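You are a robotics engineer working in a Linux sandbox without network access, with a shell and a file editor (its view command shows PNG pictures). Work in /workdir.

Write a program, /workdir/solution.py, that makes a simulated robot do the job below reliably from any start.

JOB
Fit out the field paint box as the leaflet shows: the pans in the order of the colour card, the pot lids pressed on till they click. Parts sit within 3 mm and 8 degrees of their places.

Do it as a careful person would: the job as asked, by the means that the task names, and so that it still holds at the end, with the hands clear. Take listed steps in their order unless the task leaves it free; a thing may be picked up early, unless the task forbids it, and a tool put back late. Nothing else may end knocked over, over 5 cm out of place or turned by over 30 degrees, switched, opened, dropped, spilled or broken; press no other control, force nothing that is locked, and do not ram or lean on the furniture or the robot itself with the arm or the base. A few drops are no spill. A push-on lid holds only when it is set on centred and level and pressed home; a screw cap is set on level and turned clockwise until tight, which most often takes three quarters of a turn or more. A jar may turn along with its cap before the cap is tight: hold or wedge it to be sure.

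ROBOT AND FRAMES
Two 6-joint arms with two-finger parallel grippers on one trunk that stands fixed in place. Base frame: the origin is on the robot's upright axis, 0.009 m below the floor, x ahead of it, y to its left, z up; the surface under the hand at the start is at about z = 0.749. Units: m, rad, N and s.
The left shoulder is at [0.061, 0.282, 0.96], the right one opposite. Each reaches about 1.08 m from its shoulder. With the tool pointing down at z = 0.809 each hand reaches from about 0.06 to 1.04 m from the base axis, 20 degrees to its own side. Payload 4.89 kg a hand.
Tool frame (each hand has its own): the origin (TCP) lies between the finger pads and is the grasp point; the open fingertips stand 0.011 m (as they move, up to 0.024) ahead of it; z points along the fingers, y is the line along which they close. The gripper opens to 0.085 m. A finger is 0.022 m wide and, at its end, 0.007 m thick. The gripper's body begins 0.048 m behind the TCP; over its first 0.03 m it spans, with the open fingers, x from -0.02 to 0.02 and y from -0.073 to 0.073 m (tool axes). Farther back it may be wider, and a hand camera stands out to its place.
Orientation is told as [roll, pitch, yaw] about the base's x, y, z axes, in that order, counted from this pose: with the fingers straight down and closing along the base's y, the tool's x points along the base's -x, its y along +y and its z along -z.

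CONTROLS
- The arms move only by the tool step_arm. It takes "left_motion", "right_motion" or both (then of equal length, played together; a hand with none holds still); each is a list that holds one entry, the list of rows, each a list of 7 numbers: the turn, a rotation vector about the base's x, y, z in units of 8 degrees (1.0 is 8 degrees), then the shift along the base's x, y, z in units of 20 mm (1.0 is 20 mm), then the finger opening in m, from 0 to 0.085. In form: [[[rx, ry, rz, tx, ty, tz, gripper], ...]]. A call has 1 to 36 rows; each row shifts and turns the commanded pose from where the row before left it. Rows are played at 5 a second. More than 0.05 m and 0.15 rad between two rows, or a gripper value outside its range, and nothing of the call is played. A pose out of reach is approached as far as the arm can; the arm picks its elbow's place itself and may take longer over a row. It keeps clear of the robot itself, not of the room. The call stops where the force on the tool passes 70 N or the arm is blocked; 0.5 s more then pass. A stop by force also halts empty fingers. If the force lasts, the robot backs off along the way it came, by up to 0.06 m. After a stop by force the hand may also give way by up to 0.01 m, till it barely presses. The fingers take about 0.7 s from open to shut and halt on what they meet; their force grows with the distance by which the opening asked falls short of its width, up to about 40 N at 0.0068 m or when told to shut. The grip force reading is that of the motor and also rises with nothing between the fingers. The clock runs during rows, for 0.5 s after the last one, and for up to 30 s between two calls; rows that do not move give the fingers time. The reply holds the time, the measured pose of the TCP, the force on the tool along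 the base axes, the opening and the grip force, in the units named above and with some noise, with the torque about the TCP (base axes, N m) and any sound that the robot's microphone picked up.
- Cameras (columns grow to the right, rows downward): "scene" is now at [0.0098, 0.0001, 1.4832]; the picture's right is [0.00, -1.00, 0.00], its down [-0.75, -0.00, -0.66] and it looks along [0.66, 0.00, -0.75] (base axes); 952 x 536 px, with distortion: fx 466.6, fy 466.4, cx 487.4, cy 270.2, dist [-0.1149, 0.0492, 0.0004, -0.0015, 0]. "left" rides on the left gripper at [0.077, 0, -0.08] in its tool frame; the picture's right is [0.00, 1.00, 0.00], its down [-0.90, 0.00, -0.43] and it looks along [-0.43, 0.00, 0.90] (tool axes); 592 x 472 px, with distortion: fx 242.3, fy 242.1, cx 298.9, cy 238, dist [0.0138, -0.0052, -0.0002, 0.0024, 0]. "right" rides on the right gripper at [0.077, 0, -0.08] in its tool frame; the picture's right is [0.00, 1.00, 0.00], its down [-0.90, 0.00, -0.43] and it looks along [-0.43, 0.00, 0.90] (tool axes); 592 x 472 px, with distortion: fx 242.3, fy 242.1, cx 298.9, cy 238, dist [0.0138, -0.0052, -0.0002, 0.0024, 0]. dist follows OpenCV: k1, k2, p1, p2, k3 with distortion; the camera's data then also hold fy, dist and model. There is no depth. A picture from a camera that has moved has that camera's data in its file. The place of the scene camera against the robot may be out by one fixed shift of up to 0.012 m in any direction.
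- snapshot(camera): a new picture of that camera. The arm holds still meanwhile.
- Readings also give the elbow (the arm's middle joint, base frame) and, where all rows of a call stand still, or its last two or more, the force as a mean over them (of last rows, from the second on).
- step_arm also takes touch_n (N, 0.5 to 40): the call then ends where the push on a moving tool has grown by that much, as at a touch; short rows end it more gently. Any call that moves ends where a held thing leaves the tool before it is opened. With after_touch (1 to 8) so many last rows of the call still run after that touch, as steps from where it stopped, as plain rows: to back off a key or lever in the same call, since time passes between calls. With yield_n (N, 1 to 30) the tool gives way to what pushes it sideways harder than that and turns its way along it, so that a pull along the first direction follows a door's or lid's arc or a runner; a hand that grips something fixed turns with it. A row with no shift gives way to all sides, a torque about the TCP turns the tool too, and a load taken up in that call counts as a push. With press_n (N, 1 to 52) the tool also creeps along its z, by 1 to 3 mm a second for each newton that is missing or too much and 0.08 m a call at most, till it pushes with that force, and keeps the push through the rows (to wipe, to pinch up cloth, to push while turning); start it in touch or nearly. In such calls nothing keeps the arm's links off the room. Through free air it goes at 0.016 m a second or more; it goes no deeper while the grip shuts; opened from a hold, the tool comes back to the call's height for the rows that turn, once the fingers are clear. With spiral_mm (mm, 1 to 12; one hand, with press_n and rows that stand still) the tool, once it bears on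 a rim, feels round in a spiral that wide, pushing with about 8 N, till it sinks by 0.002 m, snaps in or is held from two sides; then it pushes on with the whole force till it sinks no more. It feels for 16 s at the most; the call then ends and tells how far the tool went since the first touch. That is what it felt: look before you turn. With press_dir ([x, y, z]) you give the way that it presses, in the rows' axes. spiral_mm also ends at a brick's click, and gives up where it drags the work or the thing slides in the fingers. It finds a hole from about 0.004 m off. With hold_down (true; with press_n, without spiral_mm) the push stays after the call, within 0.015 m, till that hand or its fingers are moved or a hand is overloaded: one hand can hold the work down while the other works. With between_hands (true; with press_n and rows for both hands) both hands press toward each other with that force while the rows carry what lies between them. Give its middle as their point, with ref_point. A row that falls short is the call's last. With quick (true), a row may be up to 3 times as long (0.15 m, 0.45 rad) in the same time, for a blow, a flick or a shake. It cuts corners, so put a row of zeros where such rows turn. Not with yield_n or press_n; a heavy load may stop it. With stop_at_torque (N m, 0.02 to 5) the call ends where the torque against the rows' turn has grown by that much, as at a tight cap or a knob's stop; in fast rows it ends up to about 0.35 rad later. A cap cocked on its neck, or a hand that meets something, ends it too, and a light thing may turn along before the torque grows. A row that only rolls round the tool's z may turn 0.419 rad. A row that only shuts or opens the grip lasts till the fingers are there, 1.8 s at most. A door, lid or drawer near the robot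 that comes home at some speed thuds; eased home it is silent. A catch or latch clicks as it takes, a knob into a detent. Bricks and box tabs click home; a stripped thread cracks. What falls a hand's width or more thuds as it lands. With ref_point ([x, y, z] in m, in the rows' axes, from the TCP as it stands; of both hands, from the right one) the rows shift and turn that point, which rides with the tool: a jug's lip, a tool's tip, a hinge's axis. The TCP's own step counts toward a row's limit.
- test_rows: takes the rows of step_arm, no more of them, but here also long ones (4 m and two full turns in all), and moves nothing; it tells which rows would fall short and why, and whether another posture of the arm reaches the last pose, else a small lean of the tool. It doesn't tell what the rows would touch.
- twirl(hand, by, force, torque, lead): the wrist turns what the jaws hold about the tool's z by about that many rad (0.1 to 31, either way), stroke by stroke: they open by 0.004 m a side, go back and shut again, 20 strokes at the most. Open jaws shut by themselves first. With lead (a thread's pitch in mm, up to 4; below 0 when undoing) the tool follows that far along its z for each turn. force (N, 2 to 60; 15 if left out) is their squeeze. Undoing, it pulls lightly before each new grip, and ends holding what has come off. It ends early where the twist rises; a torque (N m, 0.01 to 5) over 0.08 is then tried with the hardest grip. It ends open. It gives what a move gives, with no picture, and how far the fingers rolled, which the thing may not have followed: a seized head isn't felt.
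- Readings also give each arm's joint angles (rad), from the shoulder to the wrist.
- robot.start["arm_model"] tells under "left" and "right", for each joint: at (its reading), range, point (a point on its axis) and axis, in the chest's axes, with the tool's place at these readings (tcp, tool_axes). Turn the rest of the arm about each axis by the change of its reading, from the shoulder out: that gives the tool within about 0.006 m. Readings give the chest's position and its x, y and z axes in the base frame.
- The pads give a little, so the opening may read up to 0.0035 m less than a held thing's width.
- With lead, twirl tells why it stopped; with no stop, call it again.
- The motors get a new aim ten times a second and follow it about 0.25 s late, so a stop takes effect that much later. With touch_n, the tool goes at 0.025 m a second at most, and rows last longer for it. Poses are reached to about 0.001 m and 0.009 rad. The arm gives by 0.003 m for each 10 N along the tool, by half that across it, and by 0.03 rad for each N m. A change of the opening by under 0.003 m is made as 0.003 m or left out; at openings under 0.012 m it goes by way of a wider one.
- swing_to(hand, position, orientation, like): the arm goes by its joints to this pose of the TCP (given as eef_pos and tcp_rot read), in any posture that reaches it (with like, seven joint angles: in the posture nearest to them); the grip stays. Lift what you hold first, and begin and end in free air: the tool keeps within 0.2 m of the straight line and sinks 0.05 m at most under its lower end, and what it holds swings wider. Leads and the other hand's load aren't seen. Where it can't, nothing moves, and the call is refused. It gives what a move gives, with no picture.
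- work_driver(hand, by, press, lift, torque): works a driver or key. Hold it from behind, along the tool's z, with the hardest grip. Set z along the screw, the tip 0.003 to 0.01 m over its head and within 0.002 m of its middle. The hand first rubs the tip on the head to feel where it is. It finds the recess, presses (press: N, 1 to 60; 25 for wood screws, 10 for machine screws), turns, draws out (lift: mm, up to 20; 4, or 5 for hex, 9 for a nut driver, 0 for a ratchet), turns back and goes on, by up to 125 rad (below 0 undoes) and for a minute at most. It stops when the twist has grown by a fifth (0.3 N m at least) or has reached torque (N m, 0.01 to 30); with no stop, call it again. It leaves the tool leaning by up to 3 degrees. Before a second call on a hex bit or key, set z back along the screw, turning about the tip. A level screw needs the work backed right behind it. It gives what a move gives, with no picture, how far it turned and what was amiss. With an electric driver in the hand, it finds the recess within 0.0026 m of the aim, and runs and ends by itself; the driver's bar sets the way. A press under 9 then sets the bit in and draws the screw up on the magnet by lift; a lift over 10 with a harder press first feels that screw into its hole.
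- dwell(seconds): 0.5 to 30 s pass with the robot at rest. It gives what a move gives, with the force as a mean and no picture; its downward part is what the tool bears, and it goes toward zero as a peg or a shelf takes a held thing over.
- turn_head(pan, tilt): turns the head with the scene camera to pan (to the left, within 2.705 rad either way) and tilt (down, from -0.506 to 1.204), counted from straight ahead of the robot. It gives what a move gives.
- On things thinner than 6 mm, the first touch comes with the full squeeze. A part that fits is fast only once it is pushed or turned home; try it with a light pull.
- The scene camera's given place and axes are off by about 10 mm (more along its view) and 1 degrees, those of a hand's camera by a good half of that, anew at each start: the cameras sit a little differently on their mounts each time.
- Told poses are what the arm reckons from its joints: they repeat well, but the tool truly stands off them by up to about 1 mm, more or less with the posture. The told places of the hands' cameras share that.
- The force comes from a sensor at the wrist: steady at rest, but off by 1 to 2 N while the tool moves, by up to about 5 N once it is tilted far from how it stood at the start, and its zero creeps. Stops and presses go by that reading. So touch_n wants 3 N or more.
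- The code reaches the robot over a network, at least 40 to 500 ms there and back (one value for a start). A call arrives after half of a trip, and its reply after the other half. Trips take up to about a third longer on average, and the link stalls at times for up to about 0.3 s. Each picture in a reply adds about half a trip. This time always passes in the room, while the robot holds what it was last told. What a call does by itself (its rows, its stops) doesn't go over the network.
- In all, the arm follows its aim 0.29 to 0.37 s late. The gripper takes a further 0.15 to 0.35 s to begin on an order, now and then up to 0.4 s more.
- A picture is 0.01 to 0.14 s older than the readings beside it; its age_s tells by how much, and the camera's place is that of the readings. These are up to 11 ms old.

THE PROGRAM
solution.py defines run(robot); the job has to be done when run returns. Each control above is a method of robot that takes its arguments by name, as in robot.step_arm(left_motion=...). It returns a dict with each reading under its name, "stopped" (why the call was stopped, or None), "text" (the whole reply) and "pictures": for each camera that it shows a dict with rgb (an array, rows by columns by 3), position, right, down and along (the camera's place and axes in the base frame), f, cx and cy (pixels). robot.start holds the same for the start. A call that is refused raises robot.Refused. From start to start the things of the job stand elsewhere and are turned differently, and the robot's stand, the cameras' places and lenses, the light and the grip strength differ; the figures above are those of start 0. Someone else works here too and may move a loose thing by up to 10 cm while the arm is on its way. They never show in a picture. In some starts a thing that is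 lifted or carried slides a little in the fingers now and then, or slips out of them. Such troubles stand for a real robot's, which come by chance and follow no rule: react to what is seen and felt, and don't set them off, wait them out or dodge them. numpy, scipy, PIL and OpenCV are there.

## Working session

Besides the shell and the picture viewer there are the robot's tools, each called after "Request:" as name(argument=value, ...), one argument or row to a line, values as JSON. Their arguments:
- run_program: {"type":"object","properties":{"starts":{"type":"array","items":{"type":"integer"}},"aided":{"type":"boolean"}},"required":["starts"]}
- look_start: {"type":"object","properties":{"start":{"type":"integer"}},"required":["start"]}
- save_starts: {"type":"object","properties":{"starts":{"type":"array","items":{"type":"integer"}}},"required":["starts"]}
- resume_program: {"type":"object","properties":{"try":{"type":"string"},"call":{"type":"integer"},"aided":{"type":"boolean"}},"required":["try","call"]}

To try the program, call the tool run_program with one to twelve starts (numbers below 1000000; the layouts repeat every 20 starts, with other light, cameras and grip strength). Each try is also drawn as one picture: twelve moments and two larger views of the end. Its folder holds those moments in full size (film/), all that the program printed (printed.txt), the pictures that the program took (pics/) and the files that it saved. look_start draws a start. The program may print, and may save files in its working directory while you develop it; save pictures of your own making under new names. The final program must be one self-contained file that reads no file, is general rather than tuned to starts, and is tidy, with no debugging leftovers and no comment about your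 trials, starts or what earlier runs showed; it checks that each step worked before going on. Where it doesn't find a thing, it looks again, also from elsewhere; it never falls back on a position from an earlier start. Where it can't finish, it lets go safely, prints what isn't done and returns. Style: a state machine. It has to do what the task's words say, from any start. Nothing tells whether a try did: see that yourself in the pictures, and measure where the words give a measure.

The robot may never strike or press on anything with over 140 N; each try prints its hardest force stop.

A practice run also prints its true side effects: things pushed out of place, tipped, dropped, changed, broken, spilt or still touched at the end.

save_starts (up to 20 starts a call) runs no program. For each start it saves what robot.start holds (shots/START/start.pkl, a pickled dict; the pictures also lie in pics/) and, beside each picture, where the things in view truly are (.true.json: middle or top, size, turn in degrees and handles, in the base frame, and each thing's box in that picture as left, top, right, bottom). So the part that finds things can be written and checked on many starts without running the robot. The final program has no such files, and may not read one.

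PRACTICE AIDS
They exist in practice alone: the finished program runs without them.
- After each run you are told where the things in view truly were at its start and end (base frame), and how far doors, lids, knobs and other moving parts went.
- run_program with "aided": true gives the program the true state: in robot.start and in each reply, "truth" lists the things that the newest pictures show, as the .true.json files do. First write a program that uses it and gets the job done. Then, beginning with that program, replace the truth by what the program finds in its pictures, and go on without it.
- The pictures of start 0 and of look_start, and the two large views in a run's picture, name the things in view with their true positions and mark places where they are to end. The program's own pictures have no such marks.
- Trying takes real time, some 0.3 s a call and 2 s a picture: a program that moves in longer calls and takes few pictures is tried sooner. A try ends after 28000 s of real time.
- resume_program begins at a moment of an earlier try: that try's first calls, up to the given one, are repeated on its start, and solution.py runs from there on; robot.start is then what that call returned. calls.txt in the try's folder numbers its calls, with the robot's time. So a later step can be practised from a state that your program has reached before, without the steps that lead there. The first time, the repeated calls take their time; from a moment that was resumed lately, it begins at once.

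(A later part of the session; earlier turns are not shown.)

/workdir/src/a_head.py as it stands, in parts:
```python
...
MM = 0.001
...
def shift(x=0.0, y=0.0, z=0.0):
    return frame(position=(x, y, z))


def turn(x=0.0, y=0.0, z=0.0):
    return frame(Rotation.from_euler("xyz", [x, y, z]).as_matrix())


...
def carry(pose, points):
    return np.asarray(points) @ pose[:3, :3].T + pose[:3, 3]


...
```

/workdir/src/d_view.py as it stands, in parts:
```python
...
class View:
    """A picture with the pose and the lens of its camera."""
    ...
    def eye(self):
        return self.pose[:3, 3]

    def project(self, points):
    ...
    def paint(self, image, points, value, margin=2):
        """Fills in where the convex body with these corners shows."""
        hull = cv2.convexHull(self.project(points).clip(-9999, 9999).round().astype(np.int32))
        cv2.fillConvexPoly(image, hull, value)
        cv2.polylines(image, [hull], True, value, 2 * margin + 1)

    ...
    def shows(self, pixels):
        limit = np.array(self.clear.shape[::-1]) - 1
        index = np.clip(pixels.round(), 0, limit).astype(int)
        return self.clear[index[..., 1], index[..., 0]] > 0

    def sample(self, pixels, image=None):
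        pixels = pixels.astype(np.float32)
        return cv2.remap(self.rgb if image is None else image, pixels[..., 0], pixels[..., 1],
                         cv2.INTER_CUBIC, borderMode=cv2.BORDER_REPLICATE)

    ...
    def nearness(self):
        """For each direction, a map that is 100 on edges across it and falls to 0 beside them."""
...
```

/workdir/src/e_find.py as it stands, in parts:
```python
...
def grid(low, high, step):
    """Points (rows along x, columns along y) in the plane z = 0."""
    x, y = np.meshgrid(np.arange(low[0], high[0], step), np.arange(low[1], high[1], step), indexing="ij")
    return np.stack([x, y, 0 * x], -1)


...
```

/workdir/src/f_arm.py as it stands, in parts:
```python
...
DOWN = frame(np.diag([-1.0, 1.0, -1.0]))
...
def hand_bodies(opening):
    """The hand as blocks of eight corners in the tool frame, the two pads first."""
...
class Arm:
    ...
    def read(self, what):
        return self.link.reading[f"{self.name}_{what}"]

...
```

```bash
cd /workdir && cat > dev/off.py <<'EOF'
"""offline helpers"""
import sys,glob,pickle,os,json,time
SRC=sorted(glob.glob('/workdir/src/[a-z]_*.py'))
for f in SRC: exec(compile(open(f).read(),f,'exec'))
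np.set_printoptions(suppress=True,linewidth=170,precision=2)
def readlog(run):
    out=[]
    with open(f'/workdir/runs/{run}/log.pkl','rb') as f:
        while True:
            try: out.append(pickle.load(f))
            except EOFError: return out
def snaps(run):
    """[(call number, camera, picture, reading)]"""
    out=[];rd=None
    files=sorted((p for p in glob.glob(f'/workdir/runs/{run}/pics/*.png') if not os.path.basename(p).startswith('000_')),key=lambda p:int(os.path.basename(p).split('_')[0]))
    k=0
    for n,(name,kw,rep) in enumerate(readlog(run)):
        if isinstance(rep,dict) and 't' in rep: rd={**(rd or {}),**rep}
        if name=='snapshot':
            c=kw['camera']; p=dict(rep['pictures'][c]); assert c in files[k]
            p['file']=files[k]; k+=1; out.append((n,c,p,rd))
    return out
def mkview(s,corr=np.eye(4)):
    n,c,p,rd=s
    v=View(dict(p,rgb=cv2.imread(p['file'])[...,::-1]),corr); v.cam=c
    if c!='scene':
        v.tool=shift(*rd[c+'_eef_pos'])@turn(*rd[c+'_tcp_rot'])@DOWN
        for b in hand_bodies(rd[c+'_gripper_width']): v.paint(v.clear,carry(v.tool,b),0,3)
    return v
def survey(run):
    S=snaps(run); out={}
    out['scene']=mkview(S[0])
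    for h in ('left','right'):
        corr,box=pickle.load(open(f'/workdir/runs/{run}/{h}.pkl','rb'))
        out[h]=box,[mkview(s,corr) for s in S if s[1]==h]
    return out
def truth(n):
    T={}
    for f in sorted(glob.glob(f'/workdir/shots/{n%20}/pics/000_*.true.json')):
        for t in json.load(open(f))['things']: T[(t['name'],tuple(t['centre']))]=t
    return list(T.values())
def save(im,name='a'):
    cv2.imwrite(f'/workdir/tmp/{name}.png',np.clip(im,0,255).astype(np.uint8)[...,::-1] if im.ndim==3 else np.clip(im,0,255).astype(np.uint8))
def tile(ims,cols):
    ims=list(ims)+[np.zeros_like(ims[0])]*(-len(ims)%cols)
    return np.vstack([np.hstack(ims[i:i+cols]) for i in range(0,len(ims),cols)])
EOF
cat > dev/t2.py <<'EOF'
from off import *
S=survey('009_start'+sys.argv[1])
ims=[]
for h in ('left','right'):
    for v in S[h][1][-6:]:
        im=v.rgb.copy(); im[v.clear==0]*=0.7; ims.append(im[::-1,::-1])
save(tile(ims[:6],3)); save(tile(ims[6:],3),'b')
EOF
cd dev && python3 t2.py 11
```

```text
(no output)
```

View /workdir/tmp/a.png

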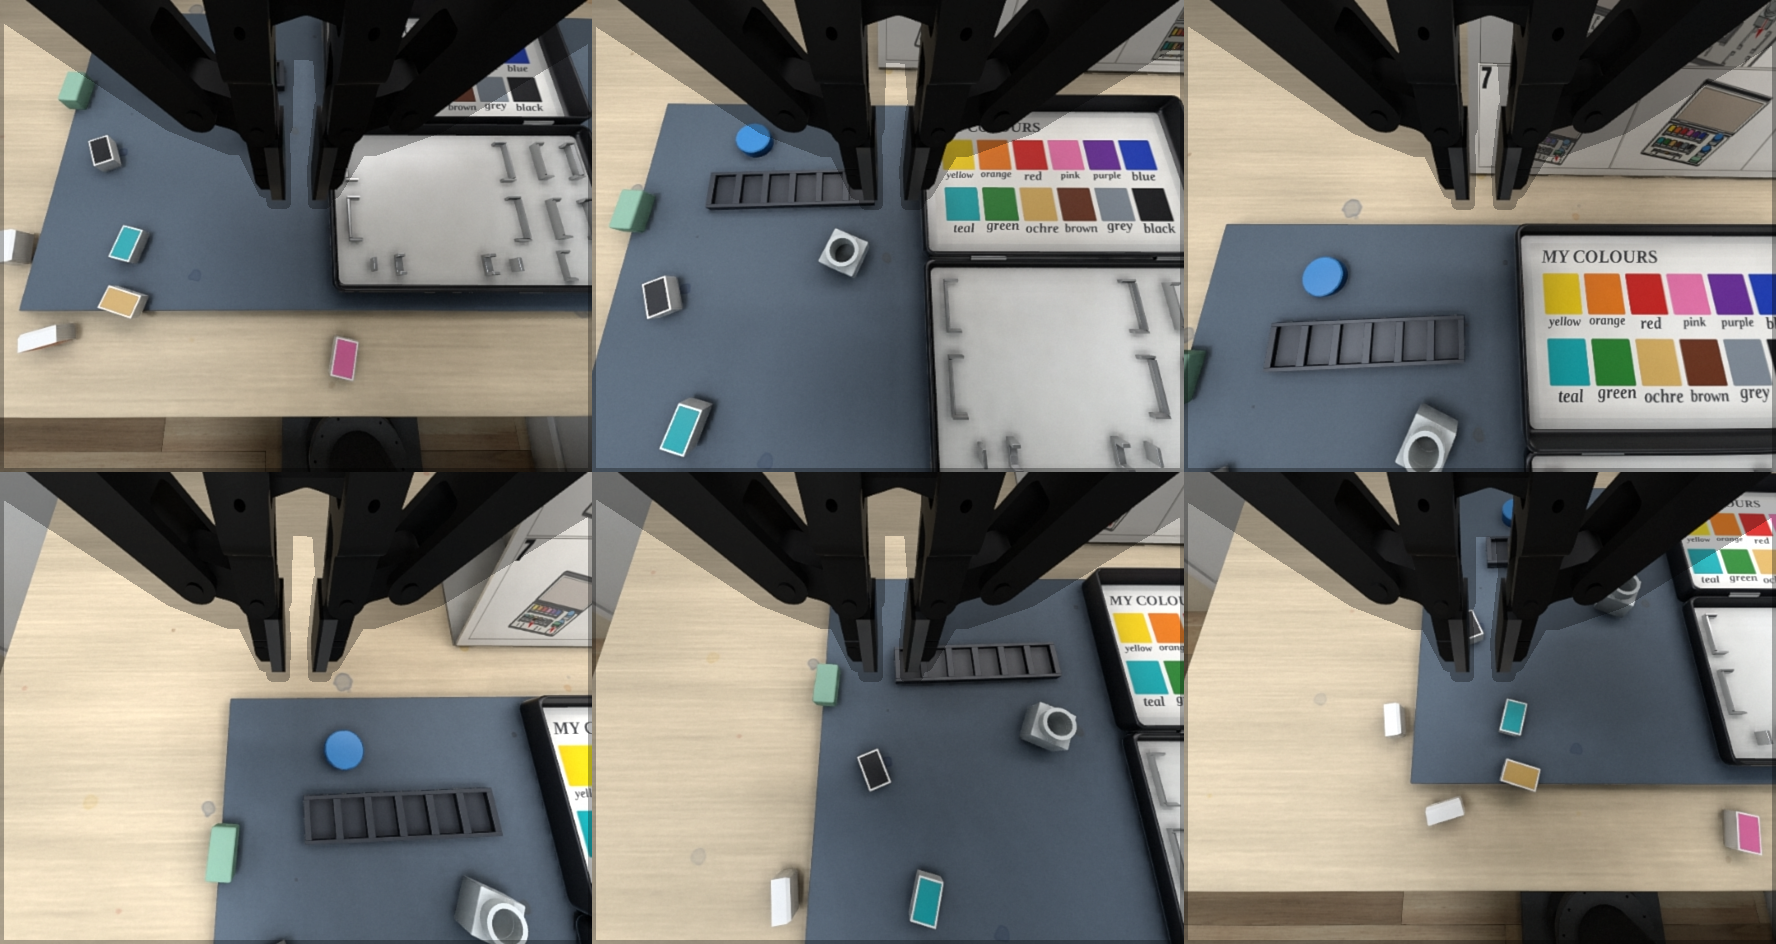

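```bash
cd /workdir/dev && cat > t3.py <<'EOF'
from off import *
ims=[]
for n in (3,4,5,7,8,9,11,12,13,17,18,19):
    S=survey(f'009_start{n}')
    G=grid((-220,-520),(300,520),1)*MM+[0,0,-.0063]
    st=[]
    for h in ('left','right'):
        box,V=S[h]
        for v in V[-6:]:
            px=v.project(carry(box,G)); im=v.sample(px); im[~v.shows(px)]=np.nan; st.append(im)
    import warnings; warnings.simplefilter('ignore')
    m=np.nan_to_num(np.nanmedian(np.array(st),0))
    g=m.mean(2)
    px=np.median(g[:,150:890],1); py=np.median(g[130:440],0)
    dx=np.diff(px); dy=np.diff(py)
    print(n,np.argmin(dx[80:200])+80-219.5,np.argmax(dx[400:500])+400-219.5,np.argmin(dy[40:200])+40-519.5,np.argmax(dy[840:1000])+840-519.5, np.median(m[200:400,700:850],(0,1)),np.median(m[200:400,940:1000],(0,1)))
    ims.append(cv2.resize(m[::-1,::-1],None,fx=.6,fy=.6,interpolation=cv2.INTER_AREA))
save(tile(ims,3))
EOF
time python3 t3.py
```

```text
3 -100.5 260.5 -410.5 429.5 [ 87.23 100.15 115.6 ] [227.06 212.71 188.92]
4 -99.5 260.5 -409.5 409.5 [ 82.81  90.86 101.19] [218.82 194.83 166.55]
5 -100.5 259.5 -409.5 409.5 [77.28 83.68 89.7 ] [227.14 202.31 168.01]
7 -104.5 261.5 -410.5 409.5 [ 69.01  84.41 101.48] [193.57 189.15 171.96]
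8 -99.5 259.5 -410.5 409.5 [79.87 87.54 99.58] [209.21 188.08 163.62]
9 -100.5 259.5 -410.5 409.5 [ 75.83  88.31 103.29] [202.71 189.3  168.05]
11 -105.5 260.5 -410.5 409.5 [ 79.06  89.82 102.38] [218.59 202.99 176.52]
12 -100.5 261.5 -409.5 409.5 [ 87.16  96.52 105.94] [240.64 216.73 184.28]
13 -105.5 260.5 -409.5 409.5 [ 73.79  86.07 103.12] [191.73 180.61 163.11]
17 -105.5 260.5 -409.5 409.5 [ 73.3   86.61 105.65] [195.76 186.96 173.44]
18 -99.5 259.5 -410.5 409.5 [ 98.29 105.68 114.73] [248.69 221.09 185.74]
19 -99.5 260.5 -410.5 409.5 [74.93 83.76 93.41] [209.18 190.08 161.71]
real	0m16.586s
user	0m15.962s
sys	0m1.743s
```

View /workdir/tmp/a.png

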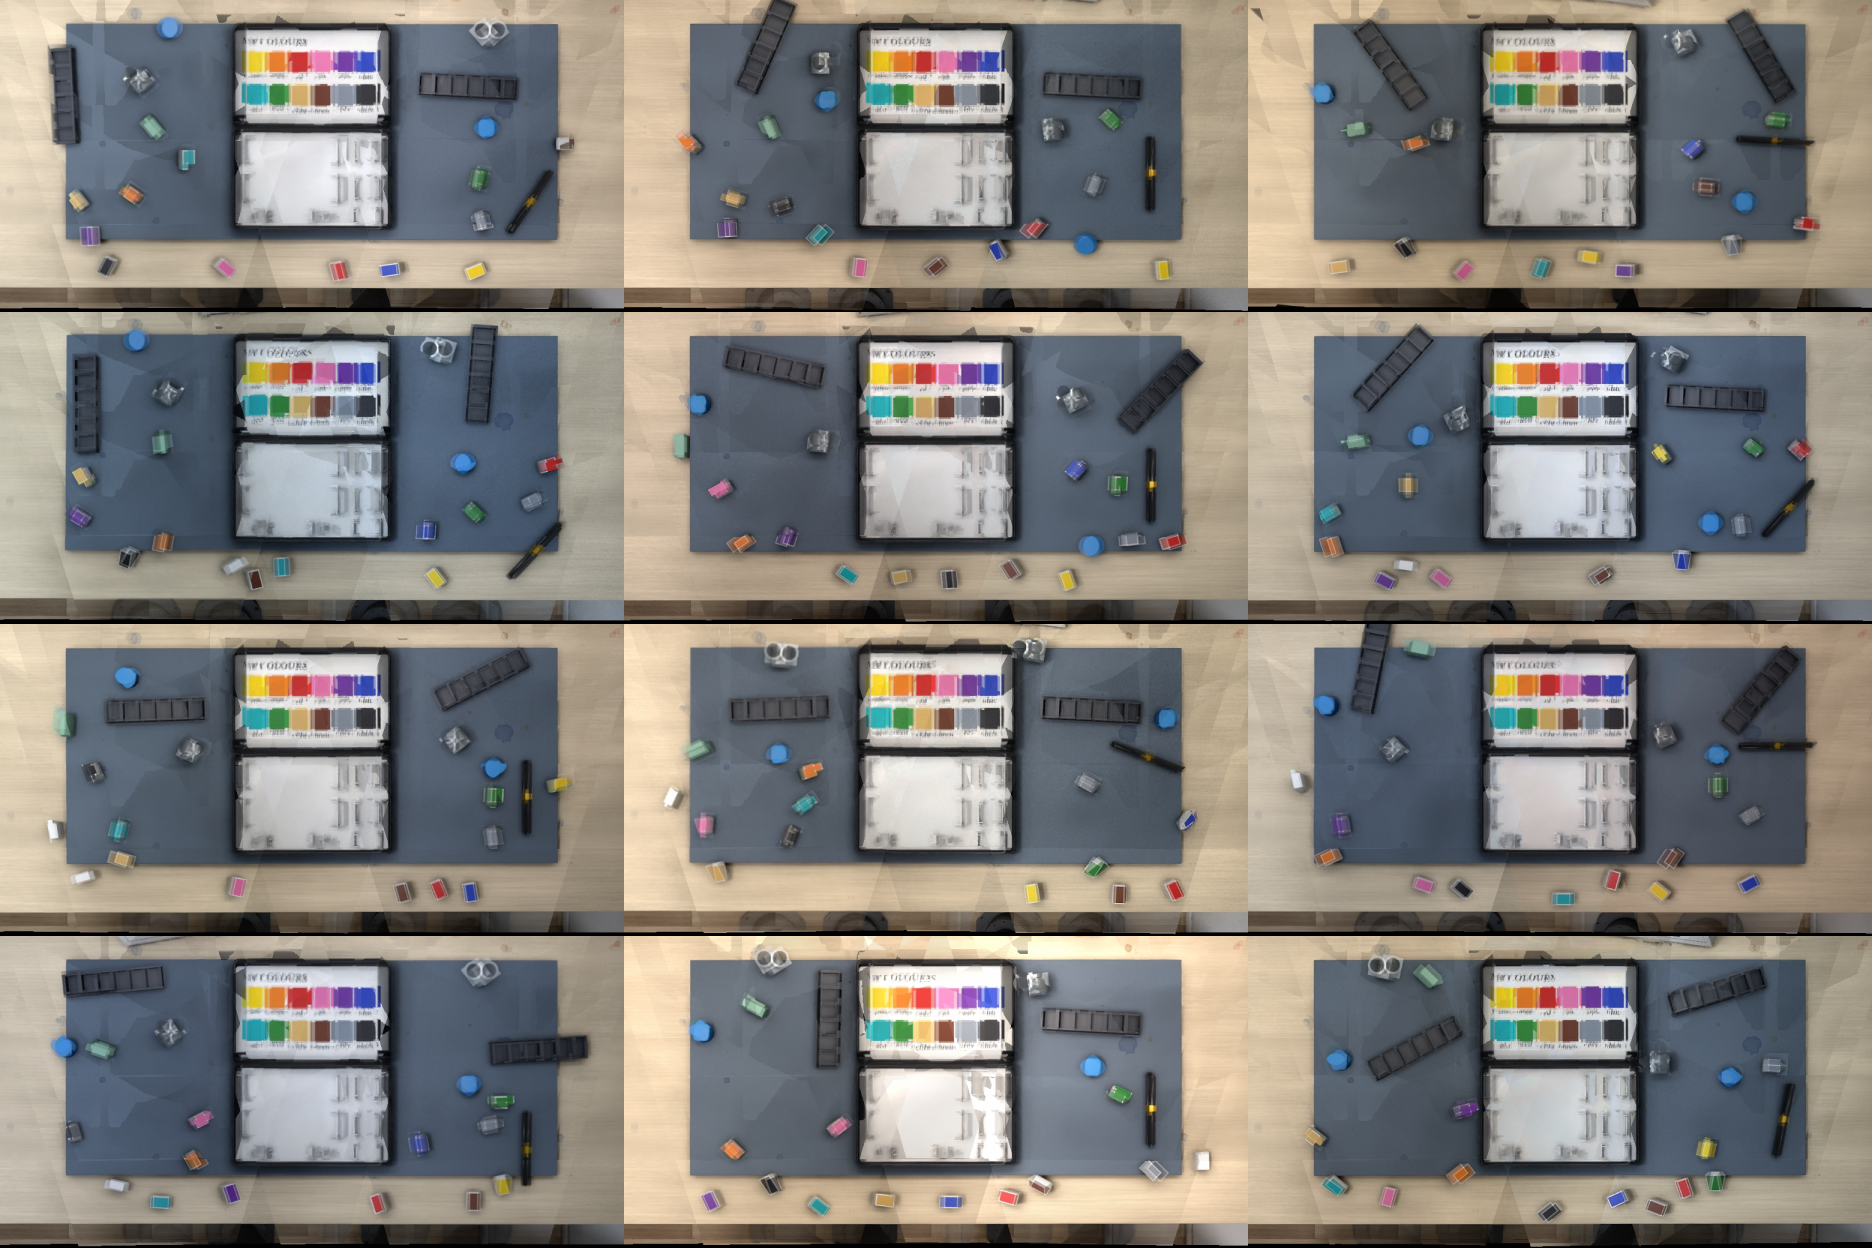

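```bash
cd /workdir/dev && cat > t4.py <<'EOF'
from off import *
ims=[]
for n in (7,9,11,12,13,17,18):
    S=survey(f'009_start{n}')
    for t in truth(n):
        if t['tilt']>60:
            print(n,t)
            c=np.array(t['centre']); k=[]
            for h in ('left','right'):
                for v in S[h][1]:
                    u=v.project(c)
                    if v.shows(u+[[0,0],[15,15],[-15,-15],[15,-15],[-15,15]]).all(): k.append((np.linalg.norm(v.eye-c),v,u))
            k.sort(key=lambda a:a[0])
            for _,v,u in (k+k+k)[:2]:
                ims.append(cv2.resize(cv2.getRectSubPix(v.rgb.astype(np.uint8),(64,64),tuple(u)),None,fx=5,fy=5,interpolation=cv2.INTER_CUBIC)[::-1,::-1])
save(tile(ims,6))
EOF
time python3 t4.py
```

```text
7 {'name': 'pink watercolour pan', 'centre': [0.461, 0.15, 0.74], 'size': [0.019, 0.03, 0.014], 'yaw': 38.0, 'tilt': 90, 'foot_top_z': [0.73, 0.749], 'box': [416, 312, 432, 327]}
9 {'name': 'black watercolour pan', 'centre': [0.514, 0.216, 0.743], 'size': [0.019, 0.03, 0.014], 'yaw': 168.0, 'tilt': 90, 'foot_top_z': [0.733, 0.752], 'box': [383, 308, 399, 321]}
11 {'name': 'orange watercolour pan', 'centre': [0.395, 0.431, 0.758], 'size': [0.019, 0.03, 0.014], 'yaw': 6.0, 'tilt': 90, 'foot_top_z': [0.749, 0.768], 'box': [277, 320, 295, 334]}
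11 {'name': 'purple watercolour pan', 'centre': [0.469, 0.487, 0.758], 'size': [0.019, 0.03, 0.014], 'yaw': -77.0, 'tilt': 90, 'foot_top_z': [0.749, 0.768], 'box': [268, 287, 279, 304]}
12 {'name': 'purple watercolour pan', 'centre': [0.647, 0.359, 0.752], 'size': [0.019, 0.03, 0.014], 'yaw': -120.0, 'tilt': 90, 'foot_top_z': [0.743, 0.762], 'box': [317, 263, 331, 278]}
13 {'name': 'beige watercolour pan', 'centre': [0.681, 0.32, 0.743], 'size': [0.019, 0.03, 0.014], 'yaw': 95.0, 'tilt': 90, 'foot_top_z': [0.734, 0.753], 'box': [318, 272, 325, 286]}
17 {'name': 'beige watercolour pan', 'centre': [0.395, 0.327, 0.74], 'size': [0.019, 0.03, 0.014], 'yaw': 179.0, 'tilt': 90, 'foot_top_z': [0.73, 0.749], 'box': [262, 346, 284, 361]}
18 {'name': 'yellow watercolour pan', 'centre': [0.441, -0.361, 0.752], 'size': [0.019, 0.03, 0.014], 'yaw': -83.0, 'tilt': 180, 'foot_top_z': [0.745, 0.759], 'box': [654, 272, 668, 287]}
real	0m2.052s
user	0m2.021s
sys	0m0.173s
```

View /workdir/tmp/a.png

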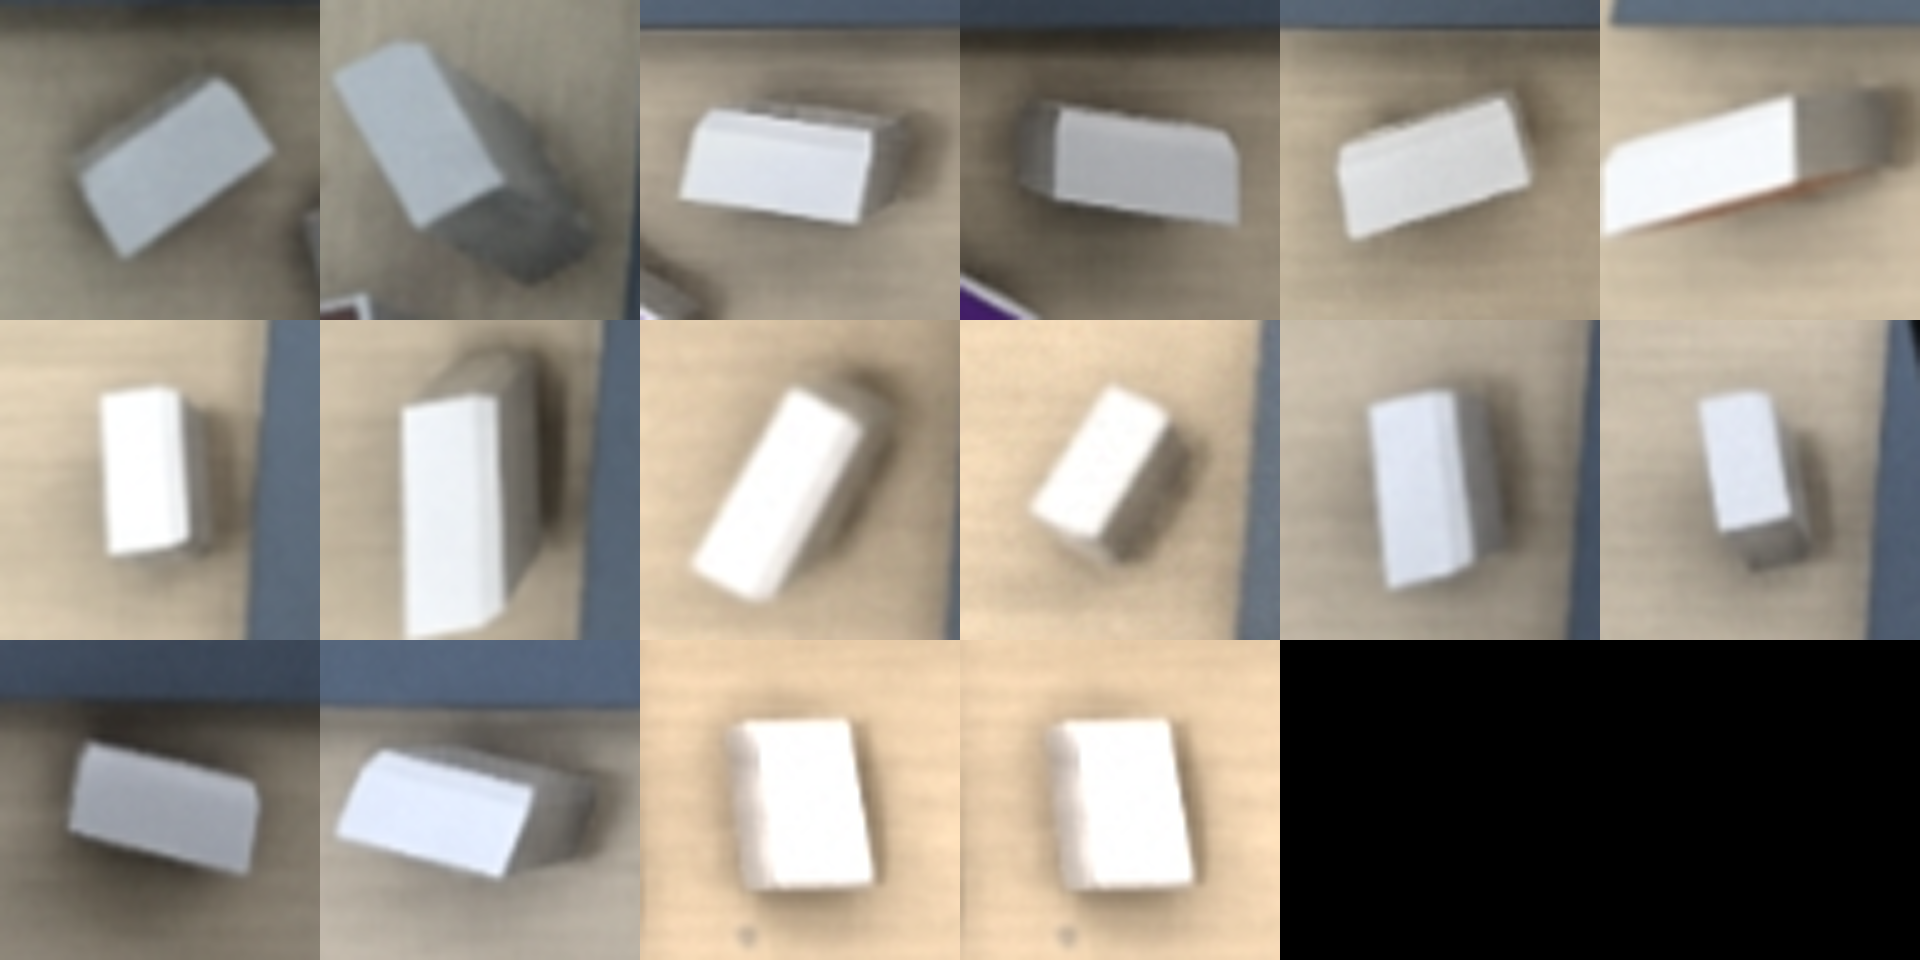

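```bash
cd /workdir/dev && cat > t5.py <<'EOF'
from off import *
ims=[]
for n,h,i in [(11,'left',-1),(11,'left',-5),(12,'right',-2),(18,'right',-1),(7,'left',-6),(5,'right',-3)]:
    v=survey(f'009_start{n}')[h][1][i]
    im=v.rgb*0.6; im[v.nearness.max(0)==100]=(255,255,0); print(v.grain); ims.append(im[::-1,::-1])
save(tile(ims,3))
EOF
time python3 t5.py
```

```text
0.9474412202835083
0.7944876551628113
1.6567959785461426
0.9136736989021301
1.161493182182312
0.8442335724830627
real	0m2.204s
user	0m2.133s
sys	0m0.150s
```

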